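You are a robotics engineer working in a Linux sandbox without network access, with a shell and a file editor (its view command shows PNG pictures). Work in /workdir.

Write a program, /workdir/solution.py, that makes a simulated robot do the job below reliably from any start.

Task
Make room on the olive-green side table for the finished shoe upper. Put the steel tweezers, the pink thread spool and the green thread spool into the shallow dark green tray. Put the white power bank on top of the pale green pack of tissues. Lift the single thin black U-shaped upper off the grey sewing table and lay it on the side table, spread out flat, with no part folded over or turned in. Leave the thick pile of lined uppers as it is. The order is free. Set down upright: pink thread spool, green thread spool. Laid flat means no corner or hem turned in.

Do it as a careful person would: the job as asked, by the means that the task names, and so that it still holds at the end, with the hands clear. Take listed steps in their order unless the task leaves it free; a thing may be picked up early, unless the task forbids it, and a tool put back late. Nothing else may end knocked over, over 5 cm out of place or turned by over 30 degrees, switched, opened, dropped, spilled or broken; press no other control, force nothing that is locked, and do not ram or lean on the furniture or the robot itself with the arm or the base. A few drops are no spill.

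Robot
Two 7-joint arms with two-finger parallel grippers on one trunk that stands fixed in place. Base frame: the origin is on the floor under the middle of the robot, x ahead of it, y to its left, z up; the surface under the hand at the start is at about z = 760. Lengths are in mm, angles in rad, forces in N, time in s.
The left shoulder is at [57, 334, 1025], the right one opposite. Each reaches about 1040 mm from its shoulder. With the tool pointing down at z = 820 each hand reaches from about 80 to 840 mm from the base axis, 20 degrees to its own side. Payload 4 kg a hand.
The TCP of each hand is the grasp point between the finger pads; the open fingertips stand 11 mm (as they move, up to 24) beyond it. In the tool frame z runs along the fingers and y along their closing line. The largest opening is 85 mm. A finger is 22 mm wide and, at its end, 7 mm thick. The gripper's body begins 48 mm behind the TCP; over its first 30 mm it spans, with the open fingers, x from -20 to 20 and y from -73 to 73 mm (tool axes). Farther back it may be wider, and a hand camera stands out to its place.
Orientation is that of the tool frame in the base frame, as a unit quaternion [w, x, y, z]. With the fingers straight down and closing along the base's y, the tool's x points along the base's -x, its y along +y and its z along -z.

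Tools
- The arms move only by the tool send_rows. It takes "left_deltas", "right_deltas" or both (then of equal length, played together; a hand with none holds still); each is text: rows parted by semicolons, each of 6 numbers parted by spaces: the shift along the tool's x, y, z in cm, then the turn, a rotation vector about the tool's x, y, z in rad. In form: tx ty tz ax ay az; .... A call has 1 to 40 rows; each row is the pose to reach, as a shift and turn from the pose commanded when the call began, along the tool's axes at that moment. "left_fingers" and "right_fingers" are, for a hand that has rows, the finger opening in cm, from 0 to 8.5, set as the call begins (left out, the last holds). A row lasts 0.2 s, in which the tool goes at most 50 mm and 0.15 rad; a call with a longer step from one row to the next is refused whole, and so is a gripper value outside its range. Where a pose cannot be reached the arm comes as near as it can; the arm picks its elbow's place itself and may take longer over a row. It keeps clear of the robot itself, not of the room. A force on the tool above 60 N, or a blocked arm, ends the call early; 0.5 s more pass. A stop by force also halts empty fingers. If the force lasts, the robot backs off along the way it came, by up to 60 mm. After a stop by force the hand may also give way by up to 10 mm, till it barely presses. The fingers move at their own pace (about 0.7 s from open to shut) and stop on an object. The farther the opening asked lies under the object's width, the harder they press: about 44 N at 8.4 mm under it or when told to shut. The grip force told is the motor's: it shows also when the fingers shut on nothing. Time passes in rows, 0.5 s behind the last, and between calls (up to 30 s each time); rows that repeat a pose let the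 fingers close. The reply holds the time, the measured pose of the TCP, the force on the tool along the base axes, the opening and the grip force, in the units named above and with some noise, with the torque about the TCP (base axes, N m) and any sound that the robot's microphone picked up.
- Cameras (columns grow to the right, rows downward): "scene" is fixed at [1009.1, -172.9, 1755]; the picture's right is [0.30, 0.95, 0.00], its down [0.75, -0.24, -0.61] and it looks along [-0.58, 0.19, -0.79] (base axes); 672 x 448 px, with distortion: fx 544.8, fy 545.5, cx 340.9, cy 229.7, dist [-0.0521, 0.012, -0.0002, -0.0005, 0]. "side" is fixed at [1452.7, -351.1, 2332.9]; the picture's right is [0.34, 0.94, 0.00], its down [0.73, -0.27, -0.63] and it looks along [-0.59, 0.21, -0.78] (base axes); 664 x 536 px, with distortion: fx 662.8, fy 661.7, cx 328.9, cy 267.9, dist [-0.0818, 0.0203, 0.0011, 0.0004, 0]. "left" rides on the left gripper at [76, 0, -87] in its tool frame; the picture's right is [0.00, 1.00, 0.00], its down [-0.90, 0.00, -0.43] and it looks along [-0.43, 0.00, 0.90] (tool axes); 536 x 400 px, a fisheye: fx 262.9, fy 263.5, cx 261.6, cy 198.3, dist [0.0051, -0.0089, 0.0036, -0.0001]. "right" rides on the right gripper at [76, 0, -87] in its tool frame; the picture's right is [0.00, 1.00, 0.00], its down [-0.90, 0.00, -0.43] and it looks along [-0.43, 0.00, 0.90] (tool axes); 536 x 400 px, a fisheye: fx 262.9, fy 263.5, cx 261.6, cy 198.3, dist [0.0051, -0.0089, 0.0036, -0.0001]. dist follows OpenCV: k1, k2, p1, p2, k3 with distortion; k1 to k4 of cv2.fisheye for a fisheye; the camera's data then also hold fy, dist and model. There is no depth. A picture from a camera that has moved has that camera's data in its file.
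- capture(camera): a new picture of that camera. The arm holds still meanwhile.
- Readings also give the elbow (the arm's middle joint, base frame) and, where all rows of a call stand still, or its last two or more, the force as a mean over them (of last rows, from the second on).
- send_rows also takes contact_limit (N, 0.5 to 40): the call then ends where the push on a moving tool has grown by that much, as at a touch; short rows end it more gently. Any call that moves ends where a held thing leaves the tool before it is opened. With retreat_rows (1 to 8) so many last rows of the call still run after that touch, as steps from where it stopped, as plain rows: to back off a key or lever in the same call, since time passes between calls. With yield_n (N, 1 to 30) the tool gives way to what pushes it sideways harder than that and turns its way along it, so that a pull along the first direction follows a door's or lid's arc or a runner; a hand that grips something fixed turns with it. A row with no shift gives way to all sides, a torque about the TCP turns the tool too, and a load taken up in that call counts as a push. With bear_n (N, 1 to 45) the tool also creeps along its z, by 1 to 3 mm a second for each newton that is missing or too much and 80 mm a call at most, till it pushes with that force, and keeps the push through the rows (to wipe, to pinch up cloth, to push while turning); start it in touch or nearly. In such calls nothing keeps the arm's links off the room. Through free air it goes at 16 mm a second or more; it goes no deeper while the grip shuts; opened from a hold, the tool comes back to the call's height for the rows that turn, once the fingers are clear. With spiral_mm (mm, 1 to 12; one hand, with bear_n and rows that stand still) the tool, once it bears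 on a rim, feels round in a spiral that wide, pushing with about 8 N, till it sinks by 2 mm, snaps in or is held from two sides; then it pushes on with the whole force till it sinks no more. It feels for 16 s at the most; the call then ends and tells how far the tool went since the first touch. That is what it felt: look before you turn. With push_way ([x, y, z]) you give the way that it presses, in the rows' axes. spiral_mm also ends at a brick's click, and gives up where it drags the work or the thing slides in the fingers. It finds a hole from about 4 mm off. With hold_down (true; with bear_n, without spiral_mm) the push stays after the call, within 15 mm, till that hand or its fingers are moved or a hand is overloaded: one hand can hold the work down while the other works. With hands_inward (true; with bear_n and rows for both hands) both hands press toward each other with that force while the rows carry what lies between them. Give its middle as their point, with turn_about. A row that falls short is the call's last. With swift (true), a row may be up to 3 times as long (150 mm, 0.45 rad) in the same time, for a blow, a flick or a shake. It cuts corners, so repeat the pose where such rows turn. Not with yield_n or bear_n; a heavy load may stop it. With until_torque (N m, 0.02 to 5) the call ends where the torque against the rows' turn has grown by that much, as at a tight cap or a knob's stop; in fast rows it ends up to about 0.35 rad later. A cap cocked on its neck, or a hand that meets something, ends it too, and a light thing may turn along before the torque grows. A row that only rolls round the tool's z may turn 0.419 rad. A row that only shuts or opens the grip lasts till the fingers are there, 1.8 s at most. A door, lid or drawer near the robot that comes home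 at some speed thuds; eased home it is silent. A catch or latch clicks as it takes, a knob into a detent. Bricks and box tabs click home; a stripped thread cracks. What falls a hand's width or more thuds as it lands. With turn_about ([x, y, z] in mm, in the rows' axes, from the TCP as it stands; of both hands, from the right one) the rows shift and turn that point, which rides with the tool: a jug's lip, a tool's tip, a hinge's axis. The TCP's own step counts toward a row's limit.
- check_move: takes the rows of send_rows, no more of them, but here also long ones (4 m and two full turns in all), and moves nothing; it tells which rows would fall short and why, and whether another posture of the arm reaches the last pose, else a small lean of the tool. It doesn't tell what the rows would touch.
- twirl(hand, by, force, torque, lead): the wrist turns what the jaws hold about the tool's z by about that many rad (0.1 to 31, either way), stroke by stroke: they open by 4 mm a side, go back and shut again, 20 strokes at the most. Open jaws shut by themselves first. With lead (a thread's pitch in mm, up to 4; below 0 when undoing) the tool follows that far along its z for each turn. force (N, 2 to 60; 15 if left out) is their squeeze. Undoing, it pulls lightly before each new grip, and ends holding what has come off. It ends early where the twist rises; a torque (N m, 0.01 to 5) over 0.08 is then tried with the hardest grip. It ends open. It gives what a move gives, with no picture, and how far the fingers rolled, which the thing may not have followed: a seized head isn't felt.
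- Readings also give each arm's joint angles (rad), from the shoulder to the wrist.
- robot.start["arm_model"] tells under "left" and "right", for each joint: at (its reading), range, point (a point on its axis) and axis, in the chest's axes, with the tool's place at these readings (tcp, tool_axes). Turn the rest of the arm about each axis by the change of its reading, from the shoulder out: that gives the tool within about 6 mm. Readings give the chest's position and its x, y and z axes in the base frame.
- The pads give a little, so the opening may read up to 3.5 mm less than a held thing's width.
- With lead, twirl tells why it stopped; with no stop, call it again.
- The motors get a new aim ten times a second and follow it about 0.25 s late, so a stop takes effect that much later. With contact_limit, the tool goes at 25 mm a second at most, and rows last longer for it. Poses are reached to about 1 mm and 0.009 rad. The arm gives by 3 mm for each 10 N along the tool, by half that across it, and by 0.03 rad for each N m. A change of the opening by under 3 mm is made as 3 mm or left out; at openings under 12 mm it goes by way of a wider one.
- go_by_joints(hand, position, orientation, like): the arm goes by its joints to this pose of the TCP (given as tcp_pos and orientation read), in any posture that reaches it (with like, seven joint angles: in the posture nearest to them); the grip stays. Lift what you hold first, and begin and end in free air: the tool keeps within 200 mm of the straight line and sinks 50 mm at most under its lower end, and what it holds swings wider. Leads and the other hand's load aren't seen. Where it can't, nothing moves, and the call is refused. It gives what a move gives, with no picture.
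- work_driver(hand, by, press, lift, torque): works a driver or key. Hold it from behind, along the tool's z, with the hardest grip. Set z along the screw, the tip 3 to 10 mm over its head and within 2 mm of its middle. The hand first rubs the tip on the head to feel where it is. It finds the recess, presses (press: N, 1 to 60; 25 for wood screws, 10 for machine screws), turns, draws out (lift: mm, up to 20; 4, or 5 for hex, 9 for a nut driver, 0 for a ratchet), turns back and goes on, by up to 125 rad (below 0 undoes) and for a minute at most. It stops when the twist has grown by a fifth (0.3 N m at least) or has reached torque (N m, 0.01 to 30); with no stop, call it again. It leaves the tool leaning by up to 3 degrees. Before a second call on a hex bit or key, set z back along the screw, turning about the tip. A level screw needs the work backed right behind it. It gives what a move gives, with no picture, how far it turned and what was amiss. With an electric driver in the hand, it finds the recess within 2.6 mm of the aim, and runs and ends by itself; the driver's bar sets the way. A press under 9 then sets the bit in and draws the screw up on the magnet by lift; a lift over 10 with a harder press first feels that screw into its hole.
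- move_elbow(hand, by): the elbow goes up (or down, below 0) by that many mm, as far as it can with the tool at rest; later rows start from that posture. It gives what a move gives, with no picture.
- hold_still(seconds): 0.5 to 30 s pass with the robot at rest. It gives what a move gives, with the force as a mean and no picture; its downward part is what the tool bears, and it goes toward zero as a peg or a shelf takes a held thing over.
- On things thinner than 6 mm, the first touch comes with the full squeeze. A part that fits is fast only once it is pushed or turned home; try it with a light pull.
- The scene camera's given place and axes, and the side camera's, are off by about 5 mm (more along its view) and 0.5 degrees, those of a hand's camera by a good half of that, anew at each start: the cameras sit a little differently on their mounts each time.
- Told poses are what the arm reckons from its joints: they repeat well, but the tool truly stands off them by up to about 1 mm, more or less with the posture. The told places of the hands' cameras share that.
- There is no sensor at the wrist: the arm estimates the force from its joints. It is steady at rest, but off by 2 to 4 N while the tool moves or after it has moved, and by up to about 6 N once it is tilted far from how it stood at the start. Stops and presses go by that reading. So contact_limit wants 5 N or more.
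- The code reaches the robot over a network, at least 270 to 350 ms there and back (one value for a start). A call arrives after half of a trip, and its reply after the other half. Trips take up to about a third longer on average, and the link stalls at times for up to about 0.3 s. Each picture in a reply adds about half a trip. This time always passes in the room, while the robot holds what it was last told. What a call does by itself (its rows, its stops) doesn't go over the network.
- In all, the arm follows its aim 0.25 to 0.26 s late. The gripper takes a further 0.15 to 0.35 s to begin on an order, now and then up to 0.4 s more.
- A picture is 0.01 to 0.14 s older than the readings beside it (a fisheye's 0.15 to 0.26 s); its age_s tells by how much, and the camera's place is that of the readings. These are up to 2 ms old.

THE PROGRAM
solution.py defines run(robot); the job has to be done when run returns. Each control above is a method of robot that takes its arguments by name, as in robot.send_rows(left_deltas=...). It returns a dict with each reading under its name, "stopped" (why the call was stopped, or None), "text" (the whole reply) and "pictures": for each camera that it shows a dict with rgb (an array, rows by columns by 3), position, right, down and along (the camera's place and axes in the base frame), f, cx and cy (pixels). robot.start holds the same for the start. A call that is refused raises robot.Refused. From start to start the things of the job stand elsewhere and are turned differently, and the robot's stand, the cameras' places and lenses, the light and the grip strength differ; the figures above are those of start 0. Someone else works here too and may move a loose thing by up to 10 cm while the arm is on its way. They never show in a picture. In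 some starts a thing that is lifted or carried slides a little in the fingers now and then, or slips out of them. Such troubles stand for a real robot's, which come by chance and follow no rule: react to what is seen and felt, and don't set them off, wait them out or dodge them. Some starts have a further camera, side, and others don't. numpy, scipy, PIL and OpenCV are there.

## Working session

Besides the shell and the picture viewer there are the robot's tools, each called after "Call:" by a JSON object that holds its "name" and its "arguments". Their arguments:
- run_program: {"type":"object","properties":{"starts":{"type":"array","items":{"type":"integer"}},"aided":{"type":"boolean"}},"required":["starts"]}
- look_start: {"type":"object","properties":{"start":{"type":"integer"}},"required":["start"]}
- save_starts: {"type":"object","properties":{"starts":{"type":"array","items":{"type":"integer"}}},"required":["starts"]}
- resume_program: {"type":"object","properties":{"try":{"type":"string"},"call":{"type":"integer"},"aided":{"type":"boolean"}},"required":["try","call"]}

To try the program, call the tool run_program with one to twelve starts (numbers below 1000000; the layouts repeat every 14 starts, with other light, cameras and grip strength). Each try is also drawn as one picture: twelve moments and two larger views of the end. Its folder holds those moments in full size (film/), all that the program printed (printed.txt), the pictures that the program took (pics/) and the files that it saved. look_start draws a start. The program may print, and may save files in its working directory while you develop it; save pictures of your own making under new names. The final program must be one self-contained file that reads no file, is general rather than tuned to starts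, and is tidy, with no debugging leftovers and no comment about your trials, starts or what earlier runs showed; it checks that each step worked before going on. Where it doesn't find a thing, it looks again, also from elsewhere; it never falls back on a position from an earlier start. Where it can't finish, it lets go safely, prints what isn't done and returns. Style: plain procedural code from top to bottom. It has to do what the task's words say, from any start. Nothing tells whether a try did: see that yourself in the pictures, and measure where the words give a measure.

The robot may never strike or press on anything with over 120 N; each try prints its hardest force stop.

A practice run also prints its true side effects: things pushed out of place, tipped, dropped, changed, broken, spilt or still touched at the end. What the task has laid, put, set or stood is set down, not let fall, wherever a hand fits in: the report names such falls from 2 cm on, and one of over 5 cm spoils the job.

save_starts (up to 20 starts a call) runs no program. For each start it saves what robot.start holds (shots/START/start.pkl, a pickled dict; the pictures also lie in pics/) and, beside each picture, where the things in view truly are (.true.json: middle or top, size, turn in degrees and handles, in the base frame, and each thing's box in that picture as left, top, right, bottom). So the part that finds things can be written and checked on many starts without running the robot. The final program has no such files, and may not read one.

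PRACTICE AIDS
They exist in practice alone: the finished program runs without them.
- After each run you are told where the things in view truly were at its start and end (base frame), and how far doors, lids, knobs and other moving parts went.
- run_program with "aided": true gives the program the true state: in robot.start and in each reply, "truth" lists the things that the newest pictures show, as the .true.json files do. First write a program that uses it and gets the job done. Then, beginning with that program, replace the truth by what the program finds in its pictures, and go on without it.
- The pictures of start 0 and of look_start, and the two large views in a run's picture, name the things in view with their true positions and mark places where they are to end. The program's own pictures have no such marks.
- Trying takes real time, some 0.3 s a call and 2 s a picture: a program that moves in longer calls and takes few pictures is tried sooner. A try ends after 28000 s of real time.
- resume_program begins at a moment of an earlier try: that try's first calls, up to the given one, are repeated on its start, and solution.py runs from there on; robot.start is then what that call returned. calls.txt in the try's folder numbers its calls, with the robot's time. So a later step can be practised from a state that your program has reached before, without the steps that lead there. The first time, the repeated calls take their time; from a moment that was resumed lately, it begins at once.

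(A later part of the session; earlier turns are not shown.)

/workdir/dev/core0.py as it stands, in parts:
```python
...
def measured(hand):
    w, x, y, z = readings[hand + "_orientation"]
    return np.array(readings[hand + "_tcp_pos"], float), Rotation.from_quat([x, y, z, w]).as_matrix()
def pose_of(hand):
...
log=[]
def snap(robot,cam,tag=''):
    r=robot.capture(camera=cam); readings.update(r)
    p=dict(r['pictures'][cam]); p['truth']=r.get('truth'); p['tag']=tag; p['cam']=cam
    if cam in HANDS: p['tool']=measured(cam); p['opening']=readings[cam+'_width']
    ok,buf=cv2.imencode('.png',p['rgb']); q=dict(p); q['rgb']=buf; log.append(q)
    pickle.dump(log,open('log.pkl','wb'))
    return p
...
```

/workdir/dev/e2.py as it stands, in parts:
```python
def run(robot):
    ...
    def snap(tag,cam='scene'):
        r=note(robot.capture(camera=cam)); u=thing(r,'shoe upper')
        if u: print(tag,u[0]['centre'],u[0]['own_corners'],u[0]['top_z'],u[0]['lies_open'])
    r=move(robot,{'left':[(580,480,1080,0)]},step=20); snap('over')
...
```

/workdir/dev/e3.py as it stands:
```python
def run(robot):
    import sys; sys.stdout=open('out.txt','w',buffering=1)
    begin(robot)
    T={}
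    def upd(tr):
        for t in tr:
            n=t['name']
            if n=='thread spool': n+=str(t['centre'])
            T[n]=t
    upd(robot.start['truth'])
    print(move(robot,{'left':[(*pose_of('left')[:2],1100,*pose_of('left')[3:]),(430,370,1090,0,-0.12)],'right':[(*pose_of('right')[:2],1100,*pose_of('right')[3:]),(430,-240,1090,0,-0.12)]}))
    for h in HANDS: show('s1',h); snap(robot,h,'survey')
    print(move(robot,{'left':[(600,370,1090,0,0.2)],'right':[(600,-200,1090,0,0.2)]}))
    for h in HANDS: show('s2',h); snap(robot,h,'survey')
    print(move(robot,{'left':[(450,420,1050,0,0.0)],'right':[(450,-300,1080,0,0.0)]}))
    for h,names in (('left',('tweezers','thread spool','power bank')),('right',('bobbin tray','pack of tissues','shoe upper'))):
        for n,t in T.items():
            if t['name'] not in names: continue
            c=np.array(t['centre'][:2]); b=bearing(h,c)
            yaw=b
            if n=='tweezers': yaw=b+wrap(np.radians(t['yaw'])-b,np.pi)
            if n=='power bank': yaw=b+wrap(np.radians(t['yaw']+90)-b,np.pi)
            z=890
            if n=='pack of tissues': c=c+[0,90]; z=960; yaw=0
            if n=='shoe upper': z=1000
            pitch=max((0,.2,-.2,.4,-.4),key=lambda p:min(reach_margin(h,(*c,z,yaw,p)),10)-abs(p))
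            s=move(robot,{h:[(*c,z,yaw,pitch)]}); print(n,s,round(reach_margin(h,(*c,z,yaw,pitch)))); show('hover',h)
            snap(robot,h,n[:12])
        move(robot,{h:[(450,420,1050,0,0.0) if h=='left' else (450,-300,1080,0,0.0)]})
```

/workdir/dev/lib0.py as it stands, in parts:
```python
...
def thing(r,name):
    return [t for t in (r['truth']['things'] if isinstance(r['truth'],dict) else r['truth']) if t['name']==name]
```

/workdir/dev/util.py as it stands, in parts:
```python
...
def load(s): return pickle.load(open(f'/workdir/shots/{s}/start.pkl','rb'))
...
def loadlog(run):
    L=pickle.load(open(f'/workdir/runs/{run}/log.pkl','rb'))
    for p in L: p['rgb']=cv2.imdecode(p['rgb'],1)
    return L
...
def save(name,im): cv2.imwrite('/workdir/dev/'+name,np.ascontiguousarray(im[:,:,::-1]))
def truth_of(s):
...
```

View /workdir/dev/m.png

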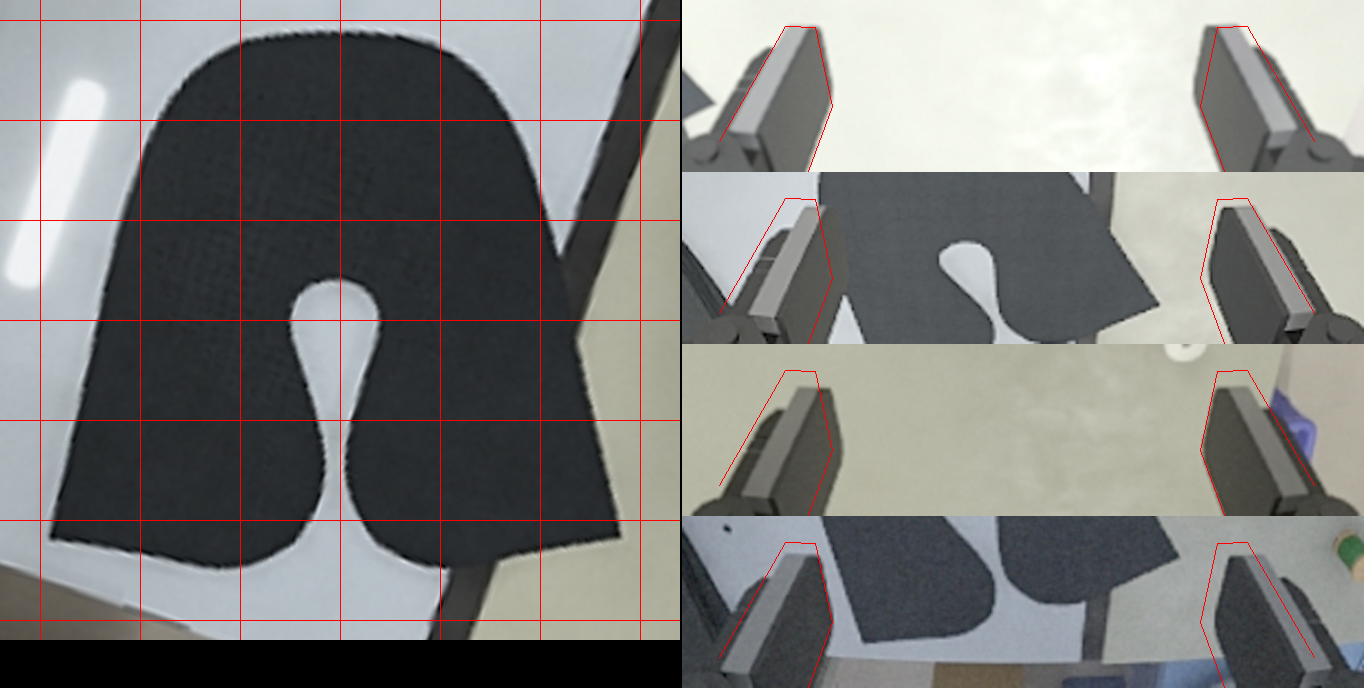

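```bash
cd /workdir; mkdir -p src; cat > src/a_head.py <<'E'
"""Clear the side table into the tray and onto the tissues, then lay the shoe upper flat on it.

A hand pose is (x, y, z, yaw, pitch): yaw is the side of the hand that its camera is on, and pitch
leans the fingers toward that side. The line along which the fingers close always stays level.
"""
import cv2
import numpy as np
from scipy.spatial.transform import Rotation

HANDS = ("left", "right")
SHOULDER = {"left": np.array([57.0, 334.0, 1025.0]), "right": np.array([57.0, -334.0, 1025.0])}
UPPER_ARM, FOREARM, TOOL = 421.0, 314.0, 309.5
CAMERA_MOUNT = np.array([76.0, 0.0, -87.0])
TABLE = 760.0

TWEEZERS, PINK, GREEN = "tweezers", "pink spool", "green spool"
BANK, TRAY, PACK = "power bank", "tray", "pack of tissues"
UPPER, SIDE_TABLE = "shoe upper", "side table"
SPOOLS = (PINK, GREEN)
SIZE = {TWEEZERS: (120, 9, 7), PINK: (28, 28, 43), GREEN: (28, 28, 43), BANK: (95, 62, 20),
        TRAY: (150, 100, 11), PACK: (185, 100, 24), UPPER: (290, 290, 2), SIDE_TABLE: (540, 690, 0)}
UPPER_HALF = [(-145, 0), (-143, 35), (-132, 60), (-108, 84), (-60, 103), (-16, 115), (111, 144), (124, 61),
              (122, 41), (112, 22), (87, 7), (58, 6), (9, 22), (-10, 20), (-18, 12), (-20, 0)]
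UPPER_OUTLINE = np.array(UPPER_HALF + [(u, -v) for u, v in UPPER_HALF[-2:0:-1]], float)

readings = {}
aim = {}
mounts = {}
olive = {}
things = {}


# ---------------------------------------------------------------- geometry

def wrap(angle, period=2 * np.pi):
    return (angle + period / 2) % period - period / 2


def heading(angle):
    return np.array([np.cos(angle), np.sin(angle)])


def turned(points, angle):
    c, s = heading(angle)
    return np.asarray(points, float) @ np.array([[c, s], [-s, c]])


def to_base(thing, points):
    return thing["xy"] + turned(points, thing["yaw"])


def to_own(thing, points):
    return turned(np.asarray(points, float) - thing["xy"], -thing["yaw"])


def rectangle(length, width):
    return np.array([(-1, -1), (-1, 1), (1, 1), (1, -1)]) * (length / 2, width / 2)


def lattice(length, width, step):
    axes = [np.linspace(-side / 2, side / 2, int(side // step) + 1) if side >= step else [0.0] for side in (length, width)]
    return np.stack(np.meshgrid(*axes, indexing="ij"), -1).reshape(-1, 2)


def along_outline(outline, step):
    """Evenly spread points on a clockwise outline, each with the angle of its outward normal."""
    closed = np.vstack([outline, outline[:1]])
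    sides = np.diff(closed, axis=0)
    marks = np.r_[0, np.cumsum(np.hypot(*sides.T))]
    count = int(np.ceil(marks[-1] / step))
    at = (np.arange(count) + 0.5) / count * marks[-1]
    side = sides[np.searchsorted(marks, at) - 1]
    return np.c_[np.interp(at, marks, closed[:, 0]), np.interp(at, marks, closed[:, 1])], np.arctan2(side[:, 0], -side[:, 1])


def circle(radius, count=16):
    return radius * heading(-np.arange(count) * 2 * np.pi / count).T


def tool_axes(yaw, pitch):
    c, s, cp, sp = np.cos(yaw), np.sin(yaw), np.cos(pitch), np.sin(pitch)
    return np.array([[cp * c, s, sp * c], [cp * s, -c, sp * s], [sp, 0.0, -cp]])


def tip_length(opening):
    """How far the fingertips stand beyond the TCP; they swing on 57 mm links."""
    return np.sqrt(57.0**2 - (opening / 2 - 5.5) ** 2) - 32.5


def measured(hand):
    w, x, y, z = readings[hand + "_orientation"]
    return np.array(readings[hand + "_tcp_pos"], float), Rotation.from_quat([x, y, z, w]).as_matrix()
E
cat > src/b_vision.py <<'E'


# ---------------------------------------------------------------- seeing

def project(view, points):
    """Fisheye pixels of points in the base frame."""
    place = view["tcp"] + view["axes"] @ mounts.get(view["hand"], CAMERA_MOUNT)
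    ray = (np.asarray(points, float) - place) @ np.array([view["right"], view["down"], view["along"]]).T
    radius = np.hypot(ray[..., 0], ray[..., 1]) + 1e-9
    angle = np.arctan2(radius, ray[..., 2])
    bent = angle * np.polyval(np.r_[view["dist"][3::-1], 1], np.minimum(angle, 1.5) ** 2) / radius
    return (ray[..., :2] * bent[..., None] * (view["f"], view["fy"]) + (view["cx"], view["cy"])).astype(np.float32)


def sample(image, pixels):
    flat = pixels if pixels.ndim == 3 else pixels[None]
    values = cv2.remap(image, flat[..., 0], flat[..., 1], cv2.INTER_LINEAR)
    return values if pixels.ndim == 3 else values[0]


def make_view(hand, picture, held=None):
    """A hand camera's picture, with a mask of where neither the hand nor what it holds is in the way."""
    tcp, axes = measured(hand)
    view = dict(picture, hand=hand, tcp=tcp, axes=axes, opening=readings[hand + "_width"])
    rows, columns = np.indices(view["rgb"].shape[:2])
    clear = (np.hypot(columns - view["cx"], rows - view["cy"]) < view["f"]) & (rows < view["cy"] + 0.28 * view["f"])
    view["clear"] = clear.astype(np.float32)
    half, tip = view["opening"] / 2, tip_length(view["opening"])
    blocks = [[(x, side * y, z) for x in (-14, 14) for y, z in ((half - 3, tip + 3), (half + 11, tip + 3), (half - 3, -30), (half + 20, -30))]
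              for side in (-1, 1)]
    if held is not None:
        blocks.append(held)
    for block in blocks:
        hull = cv2.convexHull(np.round(project(view, tcp + np.array(block) @ axes.T)).astype(np.int32))
        cv2.fillConvexPoly(view["clear"], hull, 0)
    return view


def calibrate(hand, views):
    """Finds the camera's true seat from the outline of the open fingers, and the side table's colour."""
    brightest = np.max([np.log(view["rgb"].mean(2) + 8) for view in views], axis=0).astype(np.float32)
    view = views[-1]
    half, tip = view["opening"] / 2, tip_length(view["opening"])
    corners = np.array([(11, half + 7, tip - 9), (11, half + 7, tip), (11, half, tip), (-11, half, tip), (-11, half, tip - 25)])
    share = np.linspace(0.15, 0.85, 7)[:, None]
    edge = np.concatenate([a + share * (b - a) for a, b in zip(corners, corners[1:])])
    onward = np.repeat(np.diff(corners, axis=0), len(share), axis=0) * 0.01
    points = view["tcp"] + np.vstack([edge, edge * (1, -1, 1)]) @ view["axes"].T
    onward = np.vstack([onward, -onward * (1, -1, 1)]) @ view["axes"].T
    mounts[hand] = CAMERA_MOUNT
    for step, count, gap in ((1.0, 10, 2.5), (0.25, 5, 1.2)):
        shifts = (np.indices([2 * count + 1] * 3).reshape(3, -1).T - count) * step
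        moved = points[None] - (shifts @ view["axes"].T)[:, None]
        pixels = project(view, moved)
        tangent = project(view, moved + onward) - pixels
        outward = tangent[..., ::-1] * np.float32([1, -1]) * gap / np.linalg.norm(tangent, axis=2, keepdims=True)
        contrast = sample(brightest, pixels + outward) - sample(brightest, pixels - outward)
        mounts[hand] = mounts[hand] + shifts[np.argmax(np.tanh(contrast).sum(1))]
    patch = np.c_[lattice(300, 160, 10) + (490, 210), np.full(31 * 17, TABLE)]
    colours = [sample(view["rgb"], project(view, patch))[sample(view["clear"], project(view, patch)) > 0.9] for view in views]
    olive[hand] = np.log(np.median(np.vstack(colours), axis=0) + 8).astype(np.float32)


def top_view(view, grid, height):
    """Lightness, red-green, green-blue and glare on a level grid, relative to the side table; and each cell's weight."""
    points = np.dstack([grid, np.full(grid.shape[:2], height)])
    pixels = project(view, points)
    rgb = sample(cv2.GaussianBlur(view["rgb"].astype(np.float32), (0, 0), 0.6), pixels)
    logs = np.log(rgb + 8) - olive[view["hand"]]
    tone = np.dstack([logs.mean(2), logs[..., 0] - logs[..., 1], logs[..., 1] - logs[..., 2], rgb.max(2) / 255])
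    distance = np.linalg.norm(points - view["tcp"] - view["axes"] @ CAMERA_MOUNT, axis=2)
    return tone, ((sample(view["clear"], pixels) > 0.99) * (300 / distance) ** 3).astype(np.float32)


def ramp(value, no, yes):
    return np.clip((value - no) / (yes - no), 0, 1) * 2 - 1


def colour_cue(name, tone, cell):
    """From -1 to 1: how much each cell looks like the named material."""
    light, red, yellow, peak = np.moveaxis(cv2.GaussianBlur(tone, (0, 0), 0.8), 2, 0)
    green, glare = yellow - red, ramp(peak, 0.95, 0.99)
    if name == "hole":
        return ramp(cv2.dilate(light, np.ones([int(10 / cell) | 1] * 2)) - light, 0.1, 0.35)
    if name == "white":
        return np.minimum(ramp(light, -0.08, 0.08), np.maximum(ramp(green, 0.02, -0.03), np.minimum(glare, 0.5)))
    if name == "pale green":
        return np.minimum(ramp(light, -0.3, -0.1), np.maximum(ramp(green, -0.01, 0.045), np.minimum(glare, 0.3)))
    limits = {"olive": [(abs(red), 0.06, 0.03), (abs(yellow), 0.09, 0.05), (light, -0.7, -0.5)],
              "teal": [(red, -0.06, -0.11), (light, 0.05, -0.1), (light, -1.05, -0.85), (yellow, 0.15, 0.05)],
              "black": [(light, -0.55, -0.85), (green, 0.4, 0.2)],
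              "wood": [(red, 0.03, 0.11), (yellow, 0.04, 0.14)],
              "pink": [(red, 0.1, 0.28), (yellow, 0.05, -0.05)],
              "green": [(green, 0.2, 0.55), (red, 0.0, -0.15)]}[name]
    return np.min([ramp(*limit) for limit in limits], axis=0)


def line_cue(name, tone, cell, normal):
    """From -1 to 1: how much each cell lies on an edge, or on a narrow bar, across the given normal."""
    span = (np.arange(2 * int(14 / cell) + 1) - int(14 / cell)) * cell
    across, lengthwise = np.moveaxis(turned(np.dstack(np.meshgrid(span, span, indexing="ij")), -normal), 2, 0)
    colour = tone[..., :3] * np.float32([1, 2, 2])

    def streak(offset):
        kernel = np.exp(-((across - offset) / max(1.6, 0.8 * cell)) ** 2 - (lengthwise / 5) ** 2)
        return cv2.filter2D(colour, -1, (kernel / kernel.sum()).astype(np.float32))

    if name == "edge":
        gap = max(1.8, cell)
        strength = np.linalg.norm(streak(gap) - streak(-gap), axis=2)
    else:
        middle, gap = streak(0), 8 if name == "bar" else 6
        one, other = middle - streak(gap), middle - streak(-gap)
        weaker = np.minimum(np.linalg.norm(one, axis=2), np.linalg.norm(other, axis=2))
        strength = np.minimum(weaker, np.sqrt(np.maximum((one * other).sum(2), 0)))
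    return np.minimum(2.4 * strength / (strength + 0.06) - 1, 1)


def template(name, lying=False):
    """What a thing looks like from above, as parts of (cue, height, points, normals, weight)."""
    length, width, height = SIZE[name]
    if name in SPOOLS:
        flange, thread = ("white", "pink") if name == PINK else ("wood", "green")
        if lying:
            ends = np.vstack([lattice(0, 16, 8) + (end, 0) for end in (-20, 20)])
            return [(thread, 16, lattice(24, 14, 6), None, 0.45), (flange, 18, ends, None, 0.15),
                    (thread, 16, along_outline(rectangle(54, 42), 12)[0], None, -0.2),
                    ("edge", 14, np.vstack([lattice(28, 0, 7) + (0, side) for side in (-12.5, 12.5)]), np.full(10, np.pi / 2), 0.2)]
        return [(flange, height, circle(9, 12), None, 0.35), ("hole", height, circle(1, 3), None, 0.2),
                ("edge", height, *along_outline(circle(14.2), 5.6), 0.3), ((thread, flange), 10, circle(4, 5), None, 0.15),
                (thread, 14, circle(0, 1), None, 0.0)]
    if name == TWEEZERS:
        beside = np.vstack([lattice(90, 0, 15) + (0, side) for side in (-9, 9)])
        beyond = np.array([(-78, 0), (-72, 0), (-66, 0), (66, 0), (72, 0), (78, 0)])
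        return [("bar", 4, lattice(114, 0, 4), np.full(29, np.pi / 2), 0.72), ("bar", 4, beyond, np.full(6, np.pi / 2), -0.2),
                ("bar", 4, beside, np.full(14, np.pi / 2), -0.08)]
    if name == UPPER:
        points, normals = along_outline(UPPER_OUTLINE, 18)
        outward = heading(normals).T
        return [("black", height, points - 5 * outward, None, 0.4), ("black", height, points + 5 * outward, None, -0.4),
                ("black", height, np.array([(u, v * (u + 330) / 330) for u, v in lattice(180, 130, 45) if u < -40 or abs(v) > 50]), None, 0.2)]
    if name == SIDE_TABLE:
        return [("olive", 0, along_outline(rectangle(length - 24, width - 24), 25)[0], None, 0.45),
                ("olive", 0, along_outline(rectangle(length + 24, width + 24), 25)[0], None, -0.35),
                ("black", 0, lattice(500, 0, 25) - (0, width / 2 + 10), None, 0.2)]
    inside = lattice(length - 24, width - 24, width / 5)
    around = along_outline(rectangle(length + 24, width + 24), 25)[0]
    if name == TRAY:
        return [("rim", height - 2, *along_outline(rectangle(length - 4, width - 4), 9), 0.5),
                ("teal", 3, inside, None, 0.35), ("teal", 3, around, None, -0.15)]
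    border = ("edge", height - 2, *along_outline(rectangle(length, width), 8), 0.55)
    if name == PACK:
        return [border, ("pale green", height, inside, None, 0.3), ("pale green", height, around, None, -0.15)]
    return [border, ("white", height, inside, None, 0.45)]


def match(parts, views, centre, extent, yaws, cell, floor, allowed=None):
    """Tries the template at every cell and yaw; gives the best fit, its score and how much of it was in view."""
    rim = int(np.ceil(max(np.hypot(*part[2].T).max() for part in parts) / cell)) + 1
    half = np.ceil(np.asarray(extent) / cell).astype(int)
    grid = np.dstack(np.meshgrid(*[centre[i] + np.arange(-half[i] - rim, half[i] + rim + 1) * cell for i in (0, 1)], indexing="ij"))
    shape = 2 * half + 1
    tops, layers = {}, {}

    def layer(cue, height, normal):
        turn = None if normal is None else int(np.round(normal / np.pi * 16)) % 16
        if height not in tops:
            tops[height] = [top for top in (top_view(view, grid, floor + height) for view in views) if top[1].any()]
        if (cue, height, turn) not in layers:
            total, weights = np.zeros((2,) + grid.shape[:2], np.float32)
            for tone, weight in tops[height]:
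                if turn is None:
                    value = np.max([colour_cue(one, tone, cell) for one in np.atleast_1d(cue)], axis=0)
                else:
                    value = line_cue(cue, tone, cell, turn * np.pi / 16)
                total += value * weight
                weights += weight
            layers[cue, height, turn] = total / (weights + 1e-6), weights > 0
        return layers[cue, height, turn]

    def probes(yaw):
        for cue, height, points, normals, weight in parts:
            for k, cells in enumerate(np.round(turned(points, yaw) / cell).astype(int) + rim):
                yield layer(cue, height, None if normals is None else normals[k] + yaw), cells, weight / len(points)

    best = (-np.inf, 0.0, (0, 0))
    for yaw in yaws:
        score = np.zeros(shape, np.float32)
        for (value, _), (i, j), weight in probes(yaw):
            score += weight * value[i:i + shape[0], j:j + shape[1]]
        if allowed is not None:
            score[~allowed(grid[rim:-rim, rim:-rim], yaw)] = -9
        score = cv2.GaussianBlur(score, (0, 0), 0.6)
        peak = np.unravel_index(np.argmax(score), shape)
        if score[peak] > best[0]:
            best = (score[peak], yaw, peak)
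    score, yaw, peak = best
    seen = sum(abs(weight) * in_view[tuple(cells + peak)] for (_, in_view), cells, weight in probes(yaw))
    return {"xy": grid[peak[0] + rim, peak[1] + rim], "yaw": yaw, "score": float(score / max(seen, 0.6)), "seen": seen}


def find(name, views, centre, extent, floor=TABLE, allowed=None):
    """The best fit of a thing within extent of centre, searched coarsely and then finely."""
    fits = []
    for lying in (False, True) if name in SPOOLS else (False,):
        parts = template(name, lying)
        size = 43 if name in SPOOLS else max(SIZE[name])
        cell = {UPPER: 5.0, SIDE_TABLE: 8.0, PACK: 3.0}.get(name, 2.5)
        step = min(0.2, 3.2 * cell / size)
        yaws = np.arange(0, 2 * np.pi if name == UPPER else np.pi, step)
        if name == SIDE_TABLE:
            yaws = np.arange(-6, 7) * step
        near = np.linspace(-step, step, 9)
        if name in SPOOLS and not lying:
            yaws = near = np.zeros(1)
        fit = match(parts, views, centre, np.broadcast_to(extent, 2), yaws, cell, floor, allowed)
        fit = match(parts, views, fit["xy"], (2 * cell, 2 * cell), fit["yaw"] + near, cell / 2.5, floor)
        fits.append(dict(fit, name=name, lying=lying, floor=floor))
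    return max(fits, key=lambda fit: fit["score"])
E
cat > dev/vt.py <<'E'
import sys,time;sys.path.insert(0,'/workdir/dev')
import util as U, numpy as np, cv2
from scipy.spatial.transform import Rotation
np.set_printoptions(precision=1,suppress=True,linewidth=220)
def module(files=('a_head','b_vision')):
    import types; M=types.ModuleType('M')
    exec(''.join(open(f'/workdir/src/{f}.py').read() for f in files),M.__dict__); return M
def view_of(M,p,held=None):
    h=p['cam'];tcp,R=p['tool'];x,y,z,w=Rotation.from_matrix(R).as_quat()
    M.readings.update({h+'_tcp_pos':tcp,h+'_orientation':[w,x,y,z],h+'_width':p['opening']})
    return M.make_view(h,p,held)
def start_view(M,st,h):
    M.readings.update(st); return M.make_view(h,st['pictures'][h])
KEY={'tweezers':'tweezers','pink spool':'pink','green spool':'green','power bank':'power bank','tray':'bobbin tray','pack of tissues':'pack of tissues','shoe upper':'shoe upper','side table':'side table'}
def true_pose(T,n):
    t=T[KEY[n]]
    if n=='side table': return np.array(t['top'][:2])+[0,-55],0
    if n=='shoe upper':
        oc=np.array(t['own_corners']);d=oc[3]-oc[2]; return np.array(t['centre'][:2]),np.arctan2(-d[0],d[1])
    return np.array(t['centre'][:2]),np.radians(t['yaw']+(90 if n in('power bank','pack of tissues') else 0))
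def err(M,f,T):
    xy,yaw=true_pose(T,f['name']);d=f['xy']-xy
    dy=0 if 'spool' in f['name'] else np.degrees(M.wrap(f['yaw']-yaw,np.pi*(2 if f['name']=='shoe upper' else 1)))
    return '%s(%+.0f,%+.0f,%+.0f)%s%.2f'%(f['name'][:4],d[0],d[1],dy,'L' if f['lying'] else ' ',f['score'])
if __name__=='__main__':
  M=module()
  for s in [1,4,5,16,20,23]:
    L=U.loadlog(f'005_start{s}');st=U.load(s);T=U.truth_of(s);M.mounts.clear()
    for h in M.HANDS: M.calibrate(h,[start_view(M,st,h)]+[view_of(M,p) for p in L[:4] if p['cam']==h])
    V=[view_of(M,p) for p in L]
    t=time.time()
    print(s,M.mounts['left']-M.CAMERA_MOUNT,M.mounts['right']-M.CAMERA_MOUNT)
    print('  survey',*[err(M,M.find(n,V[:4],(520,50) if n!='side table' else (520,340),(330,700) if n!='side table' else 130),T) for n in KEY],'t=%.1f'%(time.time()-t))
    names=['tweezers','pink spool','green spool','power bank','tray','pack of tissues','shoe upper']
    t=time.time()
    print('  close ',*[err(M,M.find(n,[v],true_pose(T,n)[0]+5,40),T) for n,v in zip(names,V[4:])],'t=%.1f'%(time.time()-t))
    M.mounts.clear()
    print('  nocal ',*[err(M,M.find(n,[v],true_pose(T,n)[0]+5,40),T) for n,v in zip(names,V[4:])])
E
python3 dev/vt.py
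```

```text
1 [11.2 -8.5 -0.2] [11.2  6.8  2.5]
  survey twee(-211,+332,+27) 0.98 pink(+13,+9,+0) 0.78 gree(+14,+10,+0) 0.54 powe(+196,-454,+33) 0.62 tray(+14,-8,+1) 0.46 pack(+11,-6,+1) 0.87 shoe(+13,-7,+0) 0.84 side(+26,-3,+0) 0.52 t=23.9
  close  twee(-2,+16,+1) 0.81 pink(+12,+11,+0) 0.97 gree(+13,+5,+0) 0.97 powe(+16,+2,+1) 0.93 tray(+18,-2,-1) 0.64 pack(+11,-8,+1) 0.89 shoe(+15,-3,+0) 0.96 t=1.0
  nocal  twee(+0,+2,+1) 0.81 pink(+1,+1,+0) 0.97 gree(+0,+1,+0) 0.97 powe(+2,-1,+1) 0.93 tray(+1,-1,-0) 0.79 pack(-1,-3,+1) 0.89 shoe(+0,-2,-0) 0.94
4 [ 3.8 -9.5 -3.8] [ 9.2 -7.8 11.2]
  survey twee(-246,+213,+17) 0.95 pink(-216,+356,+0)L0.65 gree(+4,+13,+0) 0.71 powe(+382,-290,-86) 0.55 tray(+18,+11,-0) 0.50 pack(+12,+17,-1) 0.48 shoe(+10,+4,+0) 0.76 side(+19,+7,+0) 0.58 t=26.5
  close  twee(-10,+6,-0) 0.83 pink(+8,+9,+0) 0.94 gree(+4,+12,+0) 0.98 powe(+5,+11,-0) 0.88 tray(+12,-4,-0) 0.41 pack(+16,+11,+3) 0.47 shoe(+15,+10,+1) 0.75 t=0.9
  nocal  twee(-0,+2,-0) 0.84 pink(+2,+0,+0) 0.95 gree(+2,+2,+0) 0.97 powe(+6,+1,+1) 0.78 tray(-5,-2,-1) 0.48 pack(-1,-1,-0) 0.58 shoe(+0,-2,+0) 0.96
5 [ -4.5 -11.2   2.8] [-10.5  -6.8  -8.8]
  survey twee(-158,+510,-58) 0.91 pink(+74,-468,+0) 0.71 gree(-4,+12,+0) 1.00 powe(-3,+12,+1) 0.89 tray(-10,+7,-1) 0.59 pack(-10,+4,+1) 0.85 shoe(-7,+10,+0) 0.88 side(+6,+17,+0) 0.85 t=25.0
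  close  twee(+2,+13,+1) 0.82 pink(-0,+12,+0) 0.94 gree(-3,+12,+0) 1.00 powe(+2,+14,-1) 0.95 tray(-12,+5,-1) 0.81 pack(-13,+5,-0) 0.85 shoe(-12,+3,+0) 0.96 t=1.3
  nocal  twee(+2,+1,+1) 0.81 pink(+0,+0,+0) 0.95 gree(-0,+2,+0) 1.00 powe(+0,+2,-1) 0.97 tray(+6,+6,-1) 0.50 pack(+1,+2,-0) 0.80 shoe(+3,+1,+0) 0.94
16 [-1.   9.5  4.2] [11.2  7.8  5.2]
  survey twee(-382,+504,+63) 0.97 pink(+0,-16,+0) 0.90 gree(-218,+276,+0) 0.51 powe(+2,-14,+0) 0.81 tray(+18,-4,-1) 0.51 pack(+15,-9,-1) 0.77 shoe(+16,-8,+0) 0.76 side(+14,-4,+1) 0.82 t=24.4
  close  twee(+8,-11,+2) 0.89 pink(+8,-10,+0) 0.98 gree(-2,-14,+0) 0.96 powe(+12,+5,+0) 0.82 tray(+16,-2,-4) 0.43 pack(+17,-12,-0) 0.90 shoe(+18,-2,+0) 0.96 t=1.1
  nocal  twee(+2,-2,+2) 0.88 pink(+4,-2,+0) 0.97 gree(+0,-2,+0) 0.96 powe(+2,+1,+0) 0.87 tray(+2,-1,-1) 0.66 pack(+3,-3,-0) 0.92 shoe(+3,+0,+0) 0.95
20 [ 9.2 -5.2 -6. ] [ -8.8  -7.  -10.8]
  survey twee(-114,+611,-55) 0.91 pink(+10,+10,+0) 0.96 gree(+10,+10,+0) 0.73 powe(+338,-377,+70) 0.65 tray(-14,+10,+1) 0.47 pack(-15,-5,+0) 0.78 shoe(-12,+8,+0) 0.80 side(+20,+16,-1) 0.73 t=25.5
  close  twee(-2,+13,+1) 0.86 pink(+6,+12,+0) 0.97 gree(+8,+9,+0) 0.98 powe(+12,-8,-0) 0.95 tray(-16,-3,+0) 0.84 pack(-13,+1,+1) 0.83 shoe(-15,-2,+6) 0.67 t=1.3
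  nocal  twee(+0,+5,+0) 0.89 pink(+2,+4,+0) 0.97 gree(+4,+2,+0) 0.98 powe(+6,-6,+1) 0.86 tray(-4,+1,+0) 0.76 pack(-1,-1,+1) 0.94 shoe(-2,-2,+1) 0.94
23 [-6.8  8.5  2.5] [-10.5   9.    4.5]
  survey twee(-10,+636,+49) 0.88 pink(-8,-6,+0) 0.89 gree(-264,+590,+0) 0.54 powe(-6,-2,+2) 0.71 tray(-8,+0,+1) 0.47 pack(-10,-2,+1) 0.83 shoe(-9,-6,+0) 0.82 side(+7,-3,+0) 0.74 t=26.4
  close  twee(-10,-0,-0) 0.83 pink(-6,-8,+0) 0.94 gree(-9,-4,+0) 0.99 powe(-8,-2,+0) 0.87 tray(-6,-2,-1) 0.43 pack(-11,-5,+1) 0.80 shoe(-7,-12,+0) 0.94 t=0.9
  nocal  twee(+1,+0,-0) 0.82 pink(-2,+2,+0) 0.95 gree(+0,+0,+0) 0.99 powe(+0,+1,+2) 0.89 tray(-2,+6,-3) 0.45 pack(-2,+2,+1) 0.83 shoe(+0,+0,+0) 0.96
```

```bash
cd /workdir; sed -i 's/np.float32(\[1, -1\]) \* gap/np.float32([-1, 1]) * gap/' src/b_vision.py
python3 - <<'E'
import sys;sys.path.insert(0,'dev')
from vt import *
M=module();ims=[]
names=['tweezers','pink spool','green spool','power bank','tray','pack of tissues','shoe upper']
for s in [1,4,5,16,20,23]:
    L=U.loadlog(f'005_start{s}');st=U.load(s);T=U.truth_of(s);M.mounts.clear()
    for h in M.HANDS: M.calibrate(h,[start_view(M,st,h)]+[view_of(M,p) for p in L[:4] if p['cam']==h])
    V=[view_of(M,p) for p in L]
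    print(s,M.mounts['left']-M.CAMERA_MOUNT,M.mounts['right']-M.CAMERA_MOUNT,*[err(M,M.find(n,[v],true_pose(T,n)[0]+5,40),T) for n,v in zip(names,V[4:])])
    if s in(4,23,5):
      for n,k,z in(('tray',8,771),('pack of tissues',9,784)):
        xy,yaw=true_pose(T,n);g=M.to_base({'xy':xy,'yaw':yaw},np.dstack(np.meshgrid(np.arange(-105,105,.5),np.arange(-70,70,.5))))
        im=M.sample(V[k]['rgb'],M.project(V[k],np.dstack([g,g[...,0]*0+z])))
        a,b=M.SIZE[n][:2]
        for q in M.rectangle(a,b): cv2.circle(im,(int((q[0]+105)*2),int((q[1]+70)*2)),2,(255,0,0),-1)
        ims.append(im)
U.save('m.png',U.grid(ims[::2]+ims[1::2],3))
E
```

```text
1 [-0.2  0.8  1.5] [ 0. -2.  4.] twee(+1,+2,+2) 0.82 pink(+1,+1,+0) 0.97 gree(+0,+0,+0) 0.97 powe(+2,-2,-0) 0.89 tray(+4,-1,-1) 0.59 pack(+1,+1,+1) 0.87 shoe(+2,+2,+0) 0.96
4 [ 2.   1.  -4.8] [ 3.5 -2.8 -3.5] twee(+0,+4,-0) 0.83 pink(+2,-1,+0) 0.94 gree(+2,+1,+0) 0.98 powe(+2,+0,-0) 0.89 tray(+2,+6,-1) 0.49 pack(+2,+0,-0) 0.62 shoe(+3,+0,+0) 0.96
5 [2.2 0.5 4.2] [ 2.5  1.  -3. ] twee(+4,-2,+1) 0.82 pink(+4,-1,+0) 0.94 gree(+4,+1,+0) 1.00 powe(+2,+0,+1) 0.93 tray(+6,+5,-1) 0.48 pack(+2,+0,-0) 0.84 shoe(+5,+2,+0) 0.96
16 [ 2.5 -3.  -1.5] [-1.2 -2.2  5. ] twee(+4,+2,+2) 0.88 pink(+4,+1,+0) 0.98 gree(+2,+0,+0) 0.96 powe(-1,+2,+0) 0.91 tray(+2,+6,-4) 0.43 pack(+4,+2,-0) 0.90 shoe(+3,+3,+0) 0.96
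20 [-0.5  2.5 -4. ] [2.8 1.5 5. ] twee(+0,+2,+1) 0.87 pink(+2,+1,+0) 0.98 gree(+0,+0,+0) 0.98 powe(+2,-2,-0) 0.92 tray(+1,+6,+0) 0.62 pack(+2,+0,+0) 0.93 shoe(+3,-2,+1) 0.96
23 [ 4.8  0.2 -1.8] [3.2 1.8 1.2] twee(+3,-4,+1) 0.83 pink(+2,+2,+0) 0.96 gree(+4,-1,+0) 0.99 powe(+2,-2,+2) 0.92 tray(+4,-4,+2) 0.45 pack(+2,+1,+0) 0.83 shoe(+3,+0,+0) 0.96
```

View /workdir/dev/m.png

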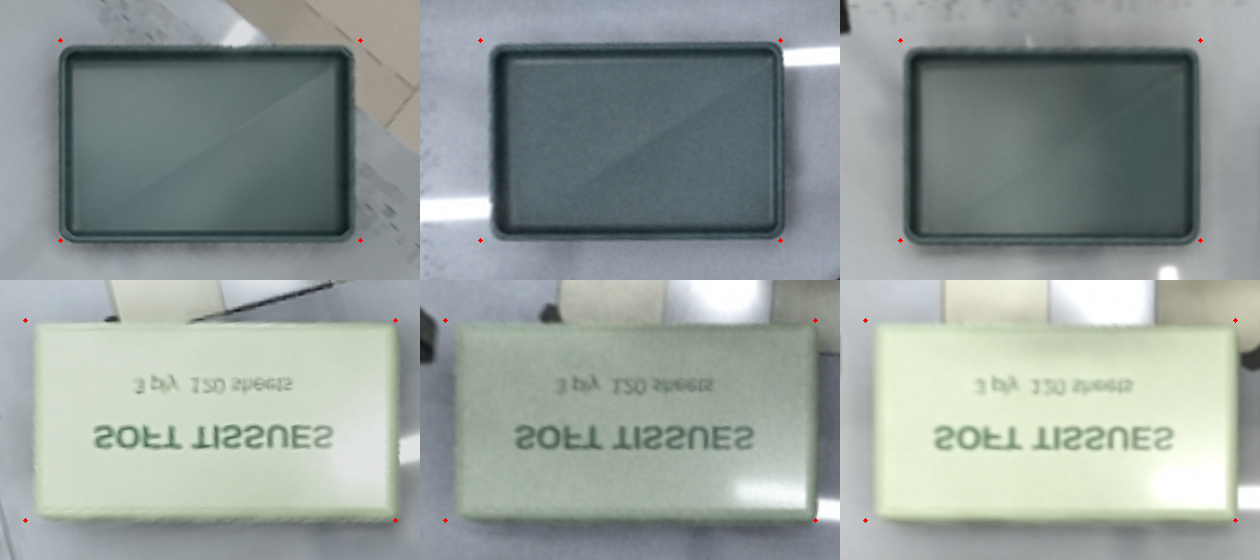

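```bash
cd /workdir; python3 - <<'E'
import sys;sys.path.insert(0,'dev')
from vt import *
from scipy.optimize import least_squares
M=module();D=[];E=[]
for s in range(60):
    st=U.load(s);T=U.truth_of(s)
    for h in M.HANDS:
        v=start_view(M,st,h);M.mounts.clear()
        try: M.calibrate(h,[v])
        except Exception as e: print(s,h,e); continue
        d=M.mounts[h]-M.CAMERA_MOUNT;D.append(d)
        if h=='left':
          for n in M.SPOOLS:
            xy=true_pose(T,n)[0]
            if M.sample(v['clear'],M.project(v,np.c_[xy+M.circle(30),np.full(16,803)])).min()>.9:
                f=M.find(n,[v],xy,12)
                if f['score']>.8: E.append([*(f['xy']-xy),*(xy-v['tcp'][:2]-[-76,0]),v['tcp'][2]+87-803])
D=np.array(D);print(np.median(D,0),D.std(0),np.percentile(D,[2,98],axis=0))
E=np.array(E);print(len(E),E[:,:2].mean(0),E[:,:2].std(0))
A=np.zeros((2*len(E),3));A[::2,0]=1;A[1::2,1]=1;A[::2,2]=E[:,2]/E[:,4];A[1::2,2]=E[:,3]/E[:,4]
x=np.linalg.lstsq(A,E[:,:2].ravel(),rcond=None)[0];print('bias base x,y, height',x,(E[:,:2].ravel()-A@x).std())
E
```

```text
[1.8 0.5 1.4] [2.6 1.7 3.7] [[-3.2 -3.5 -5.2]
 [ 7.2  3.   8. ]]
83 [-2.  -0.6] [1.4 1.9]
bias base x,y, height [-1.2 -0.9 -2.6] 1.423621644934911
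```

```bash
cd /workdir; python3 - <<'E'
s=open('src/b_vision.py').read()
s=s.replace('''(view["f"], view["fy"]) + (view["cx"], view["cy"])).astype''','''(view["f"], view["fy"]) + (view["cx"] - 0.5, view["cy"] - 0.5)).astype''')
s=s.replace('''np.float32([-1, 1]) * gap / np.linalg.norm(tangent, axis=2, keepdims=True)
        contrast = sample(brightest, pixels + outward) - sample(brightest, pixels - outward)''','''np.float32([-1, 1]) / np.linalg.norm(tangent, axis=2, keepdims=True)
        contrast = sample(brightest, pixels + (gap - BLEED) * outward) - sample(brightest, pixels - (gap + BLEED) * outward)''')
open('src/b_vision.py','w').write(s)
s=open('src/a_head.py').read()
s=s.replace("TABLE = 760.0\n","BLEED = 0.8  # pixels by which a bright background eats into a dark outline\nTABLE = 760.0\n")
open('src/a_head.py','w').write(s)
E
python3 - <<'E'
import sys;sys.path.insert(0,'dev')
from vt import *
M=module()
for b in (0.5,1.0,1.5):
  M.BLEED=b;D=[];E=[]
  for s in range(60):
    st=U.load(s);T=U.truth_of(s)
    for h in ('left',):
        v=start_view(M,st,h);M.mounts.clear()
        M.calibrate(h,[v])
        d=M.mounts[h]-M.CAMERA_MOUNT;D.append(d)
        for n in M.SPOOLS:
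            xy=true_pose(T,n)[0]
            if M.sample(v['clear'],M.project(v,np.c_[xy+M.circle(30),np.full(16,803)])).min()>.9:
                f=M.find(n,[v],xy,12)
                if f['score']>.8: E.append([*(f['xy']-xy),*(xy-v['tcp'][:2]-[-76,0]),v['tcp'][2]+87-803])
  D=np.array(D);E=np.array(E)
  A=np.zeros((2*len(E),3));A[::2,0]=1;A[1::2,1]=1;A[::2,2]=E[:,2]/E[:,4];A[1::2,2]=E[:,3]/E[:,4]
  x=np.linalg.lstsq(A,E[:,:2].ravel(),rcond=None)[0];print(b,np.median(D,0),'bias base x,y, height',x,(E[:,:2].ravel()-A@x).std())
E
```

```text
0.5 [1.9 0.2 0.8] bias base x,y, height [-0.7 -0.3 -2. ] 1.3712846328120054
1.0 [2.1 0.2 0.1] bias base x,y, height [-0.9 -0.3 -1.3] 1.3517360866299217
1.5 [ 2.6  0.2 -0.8] bias base x,y, height [-1.5 -0.4 -0.4] 1.3525942044968913
```

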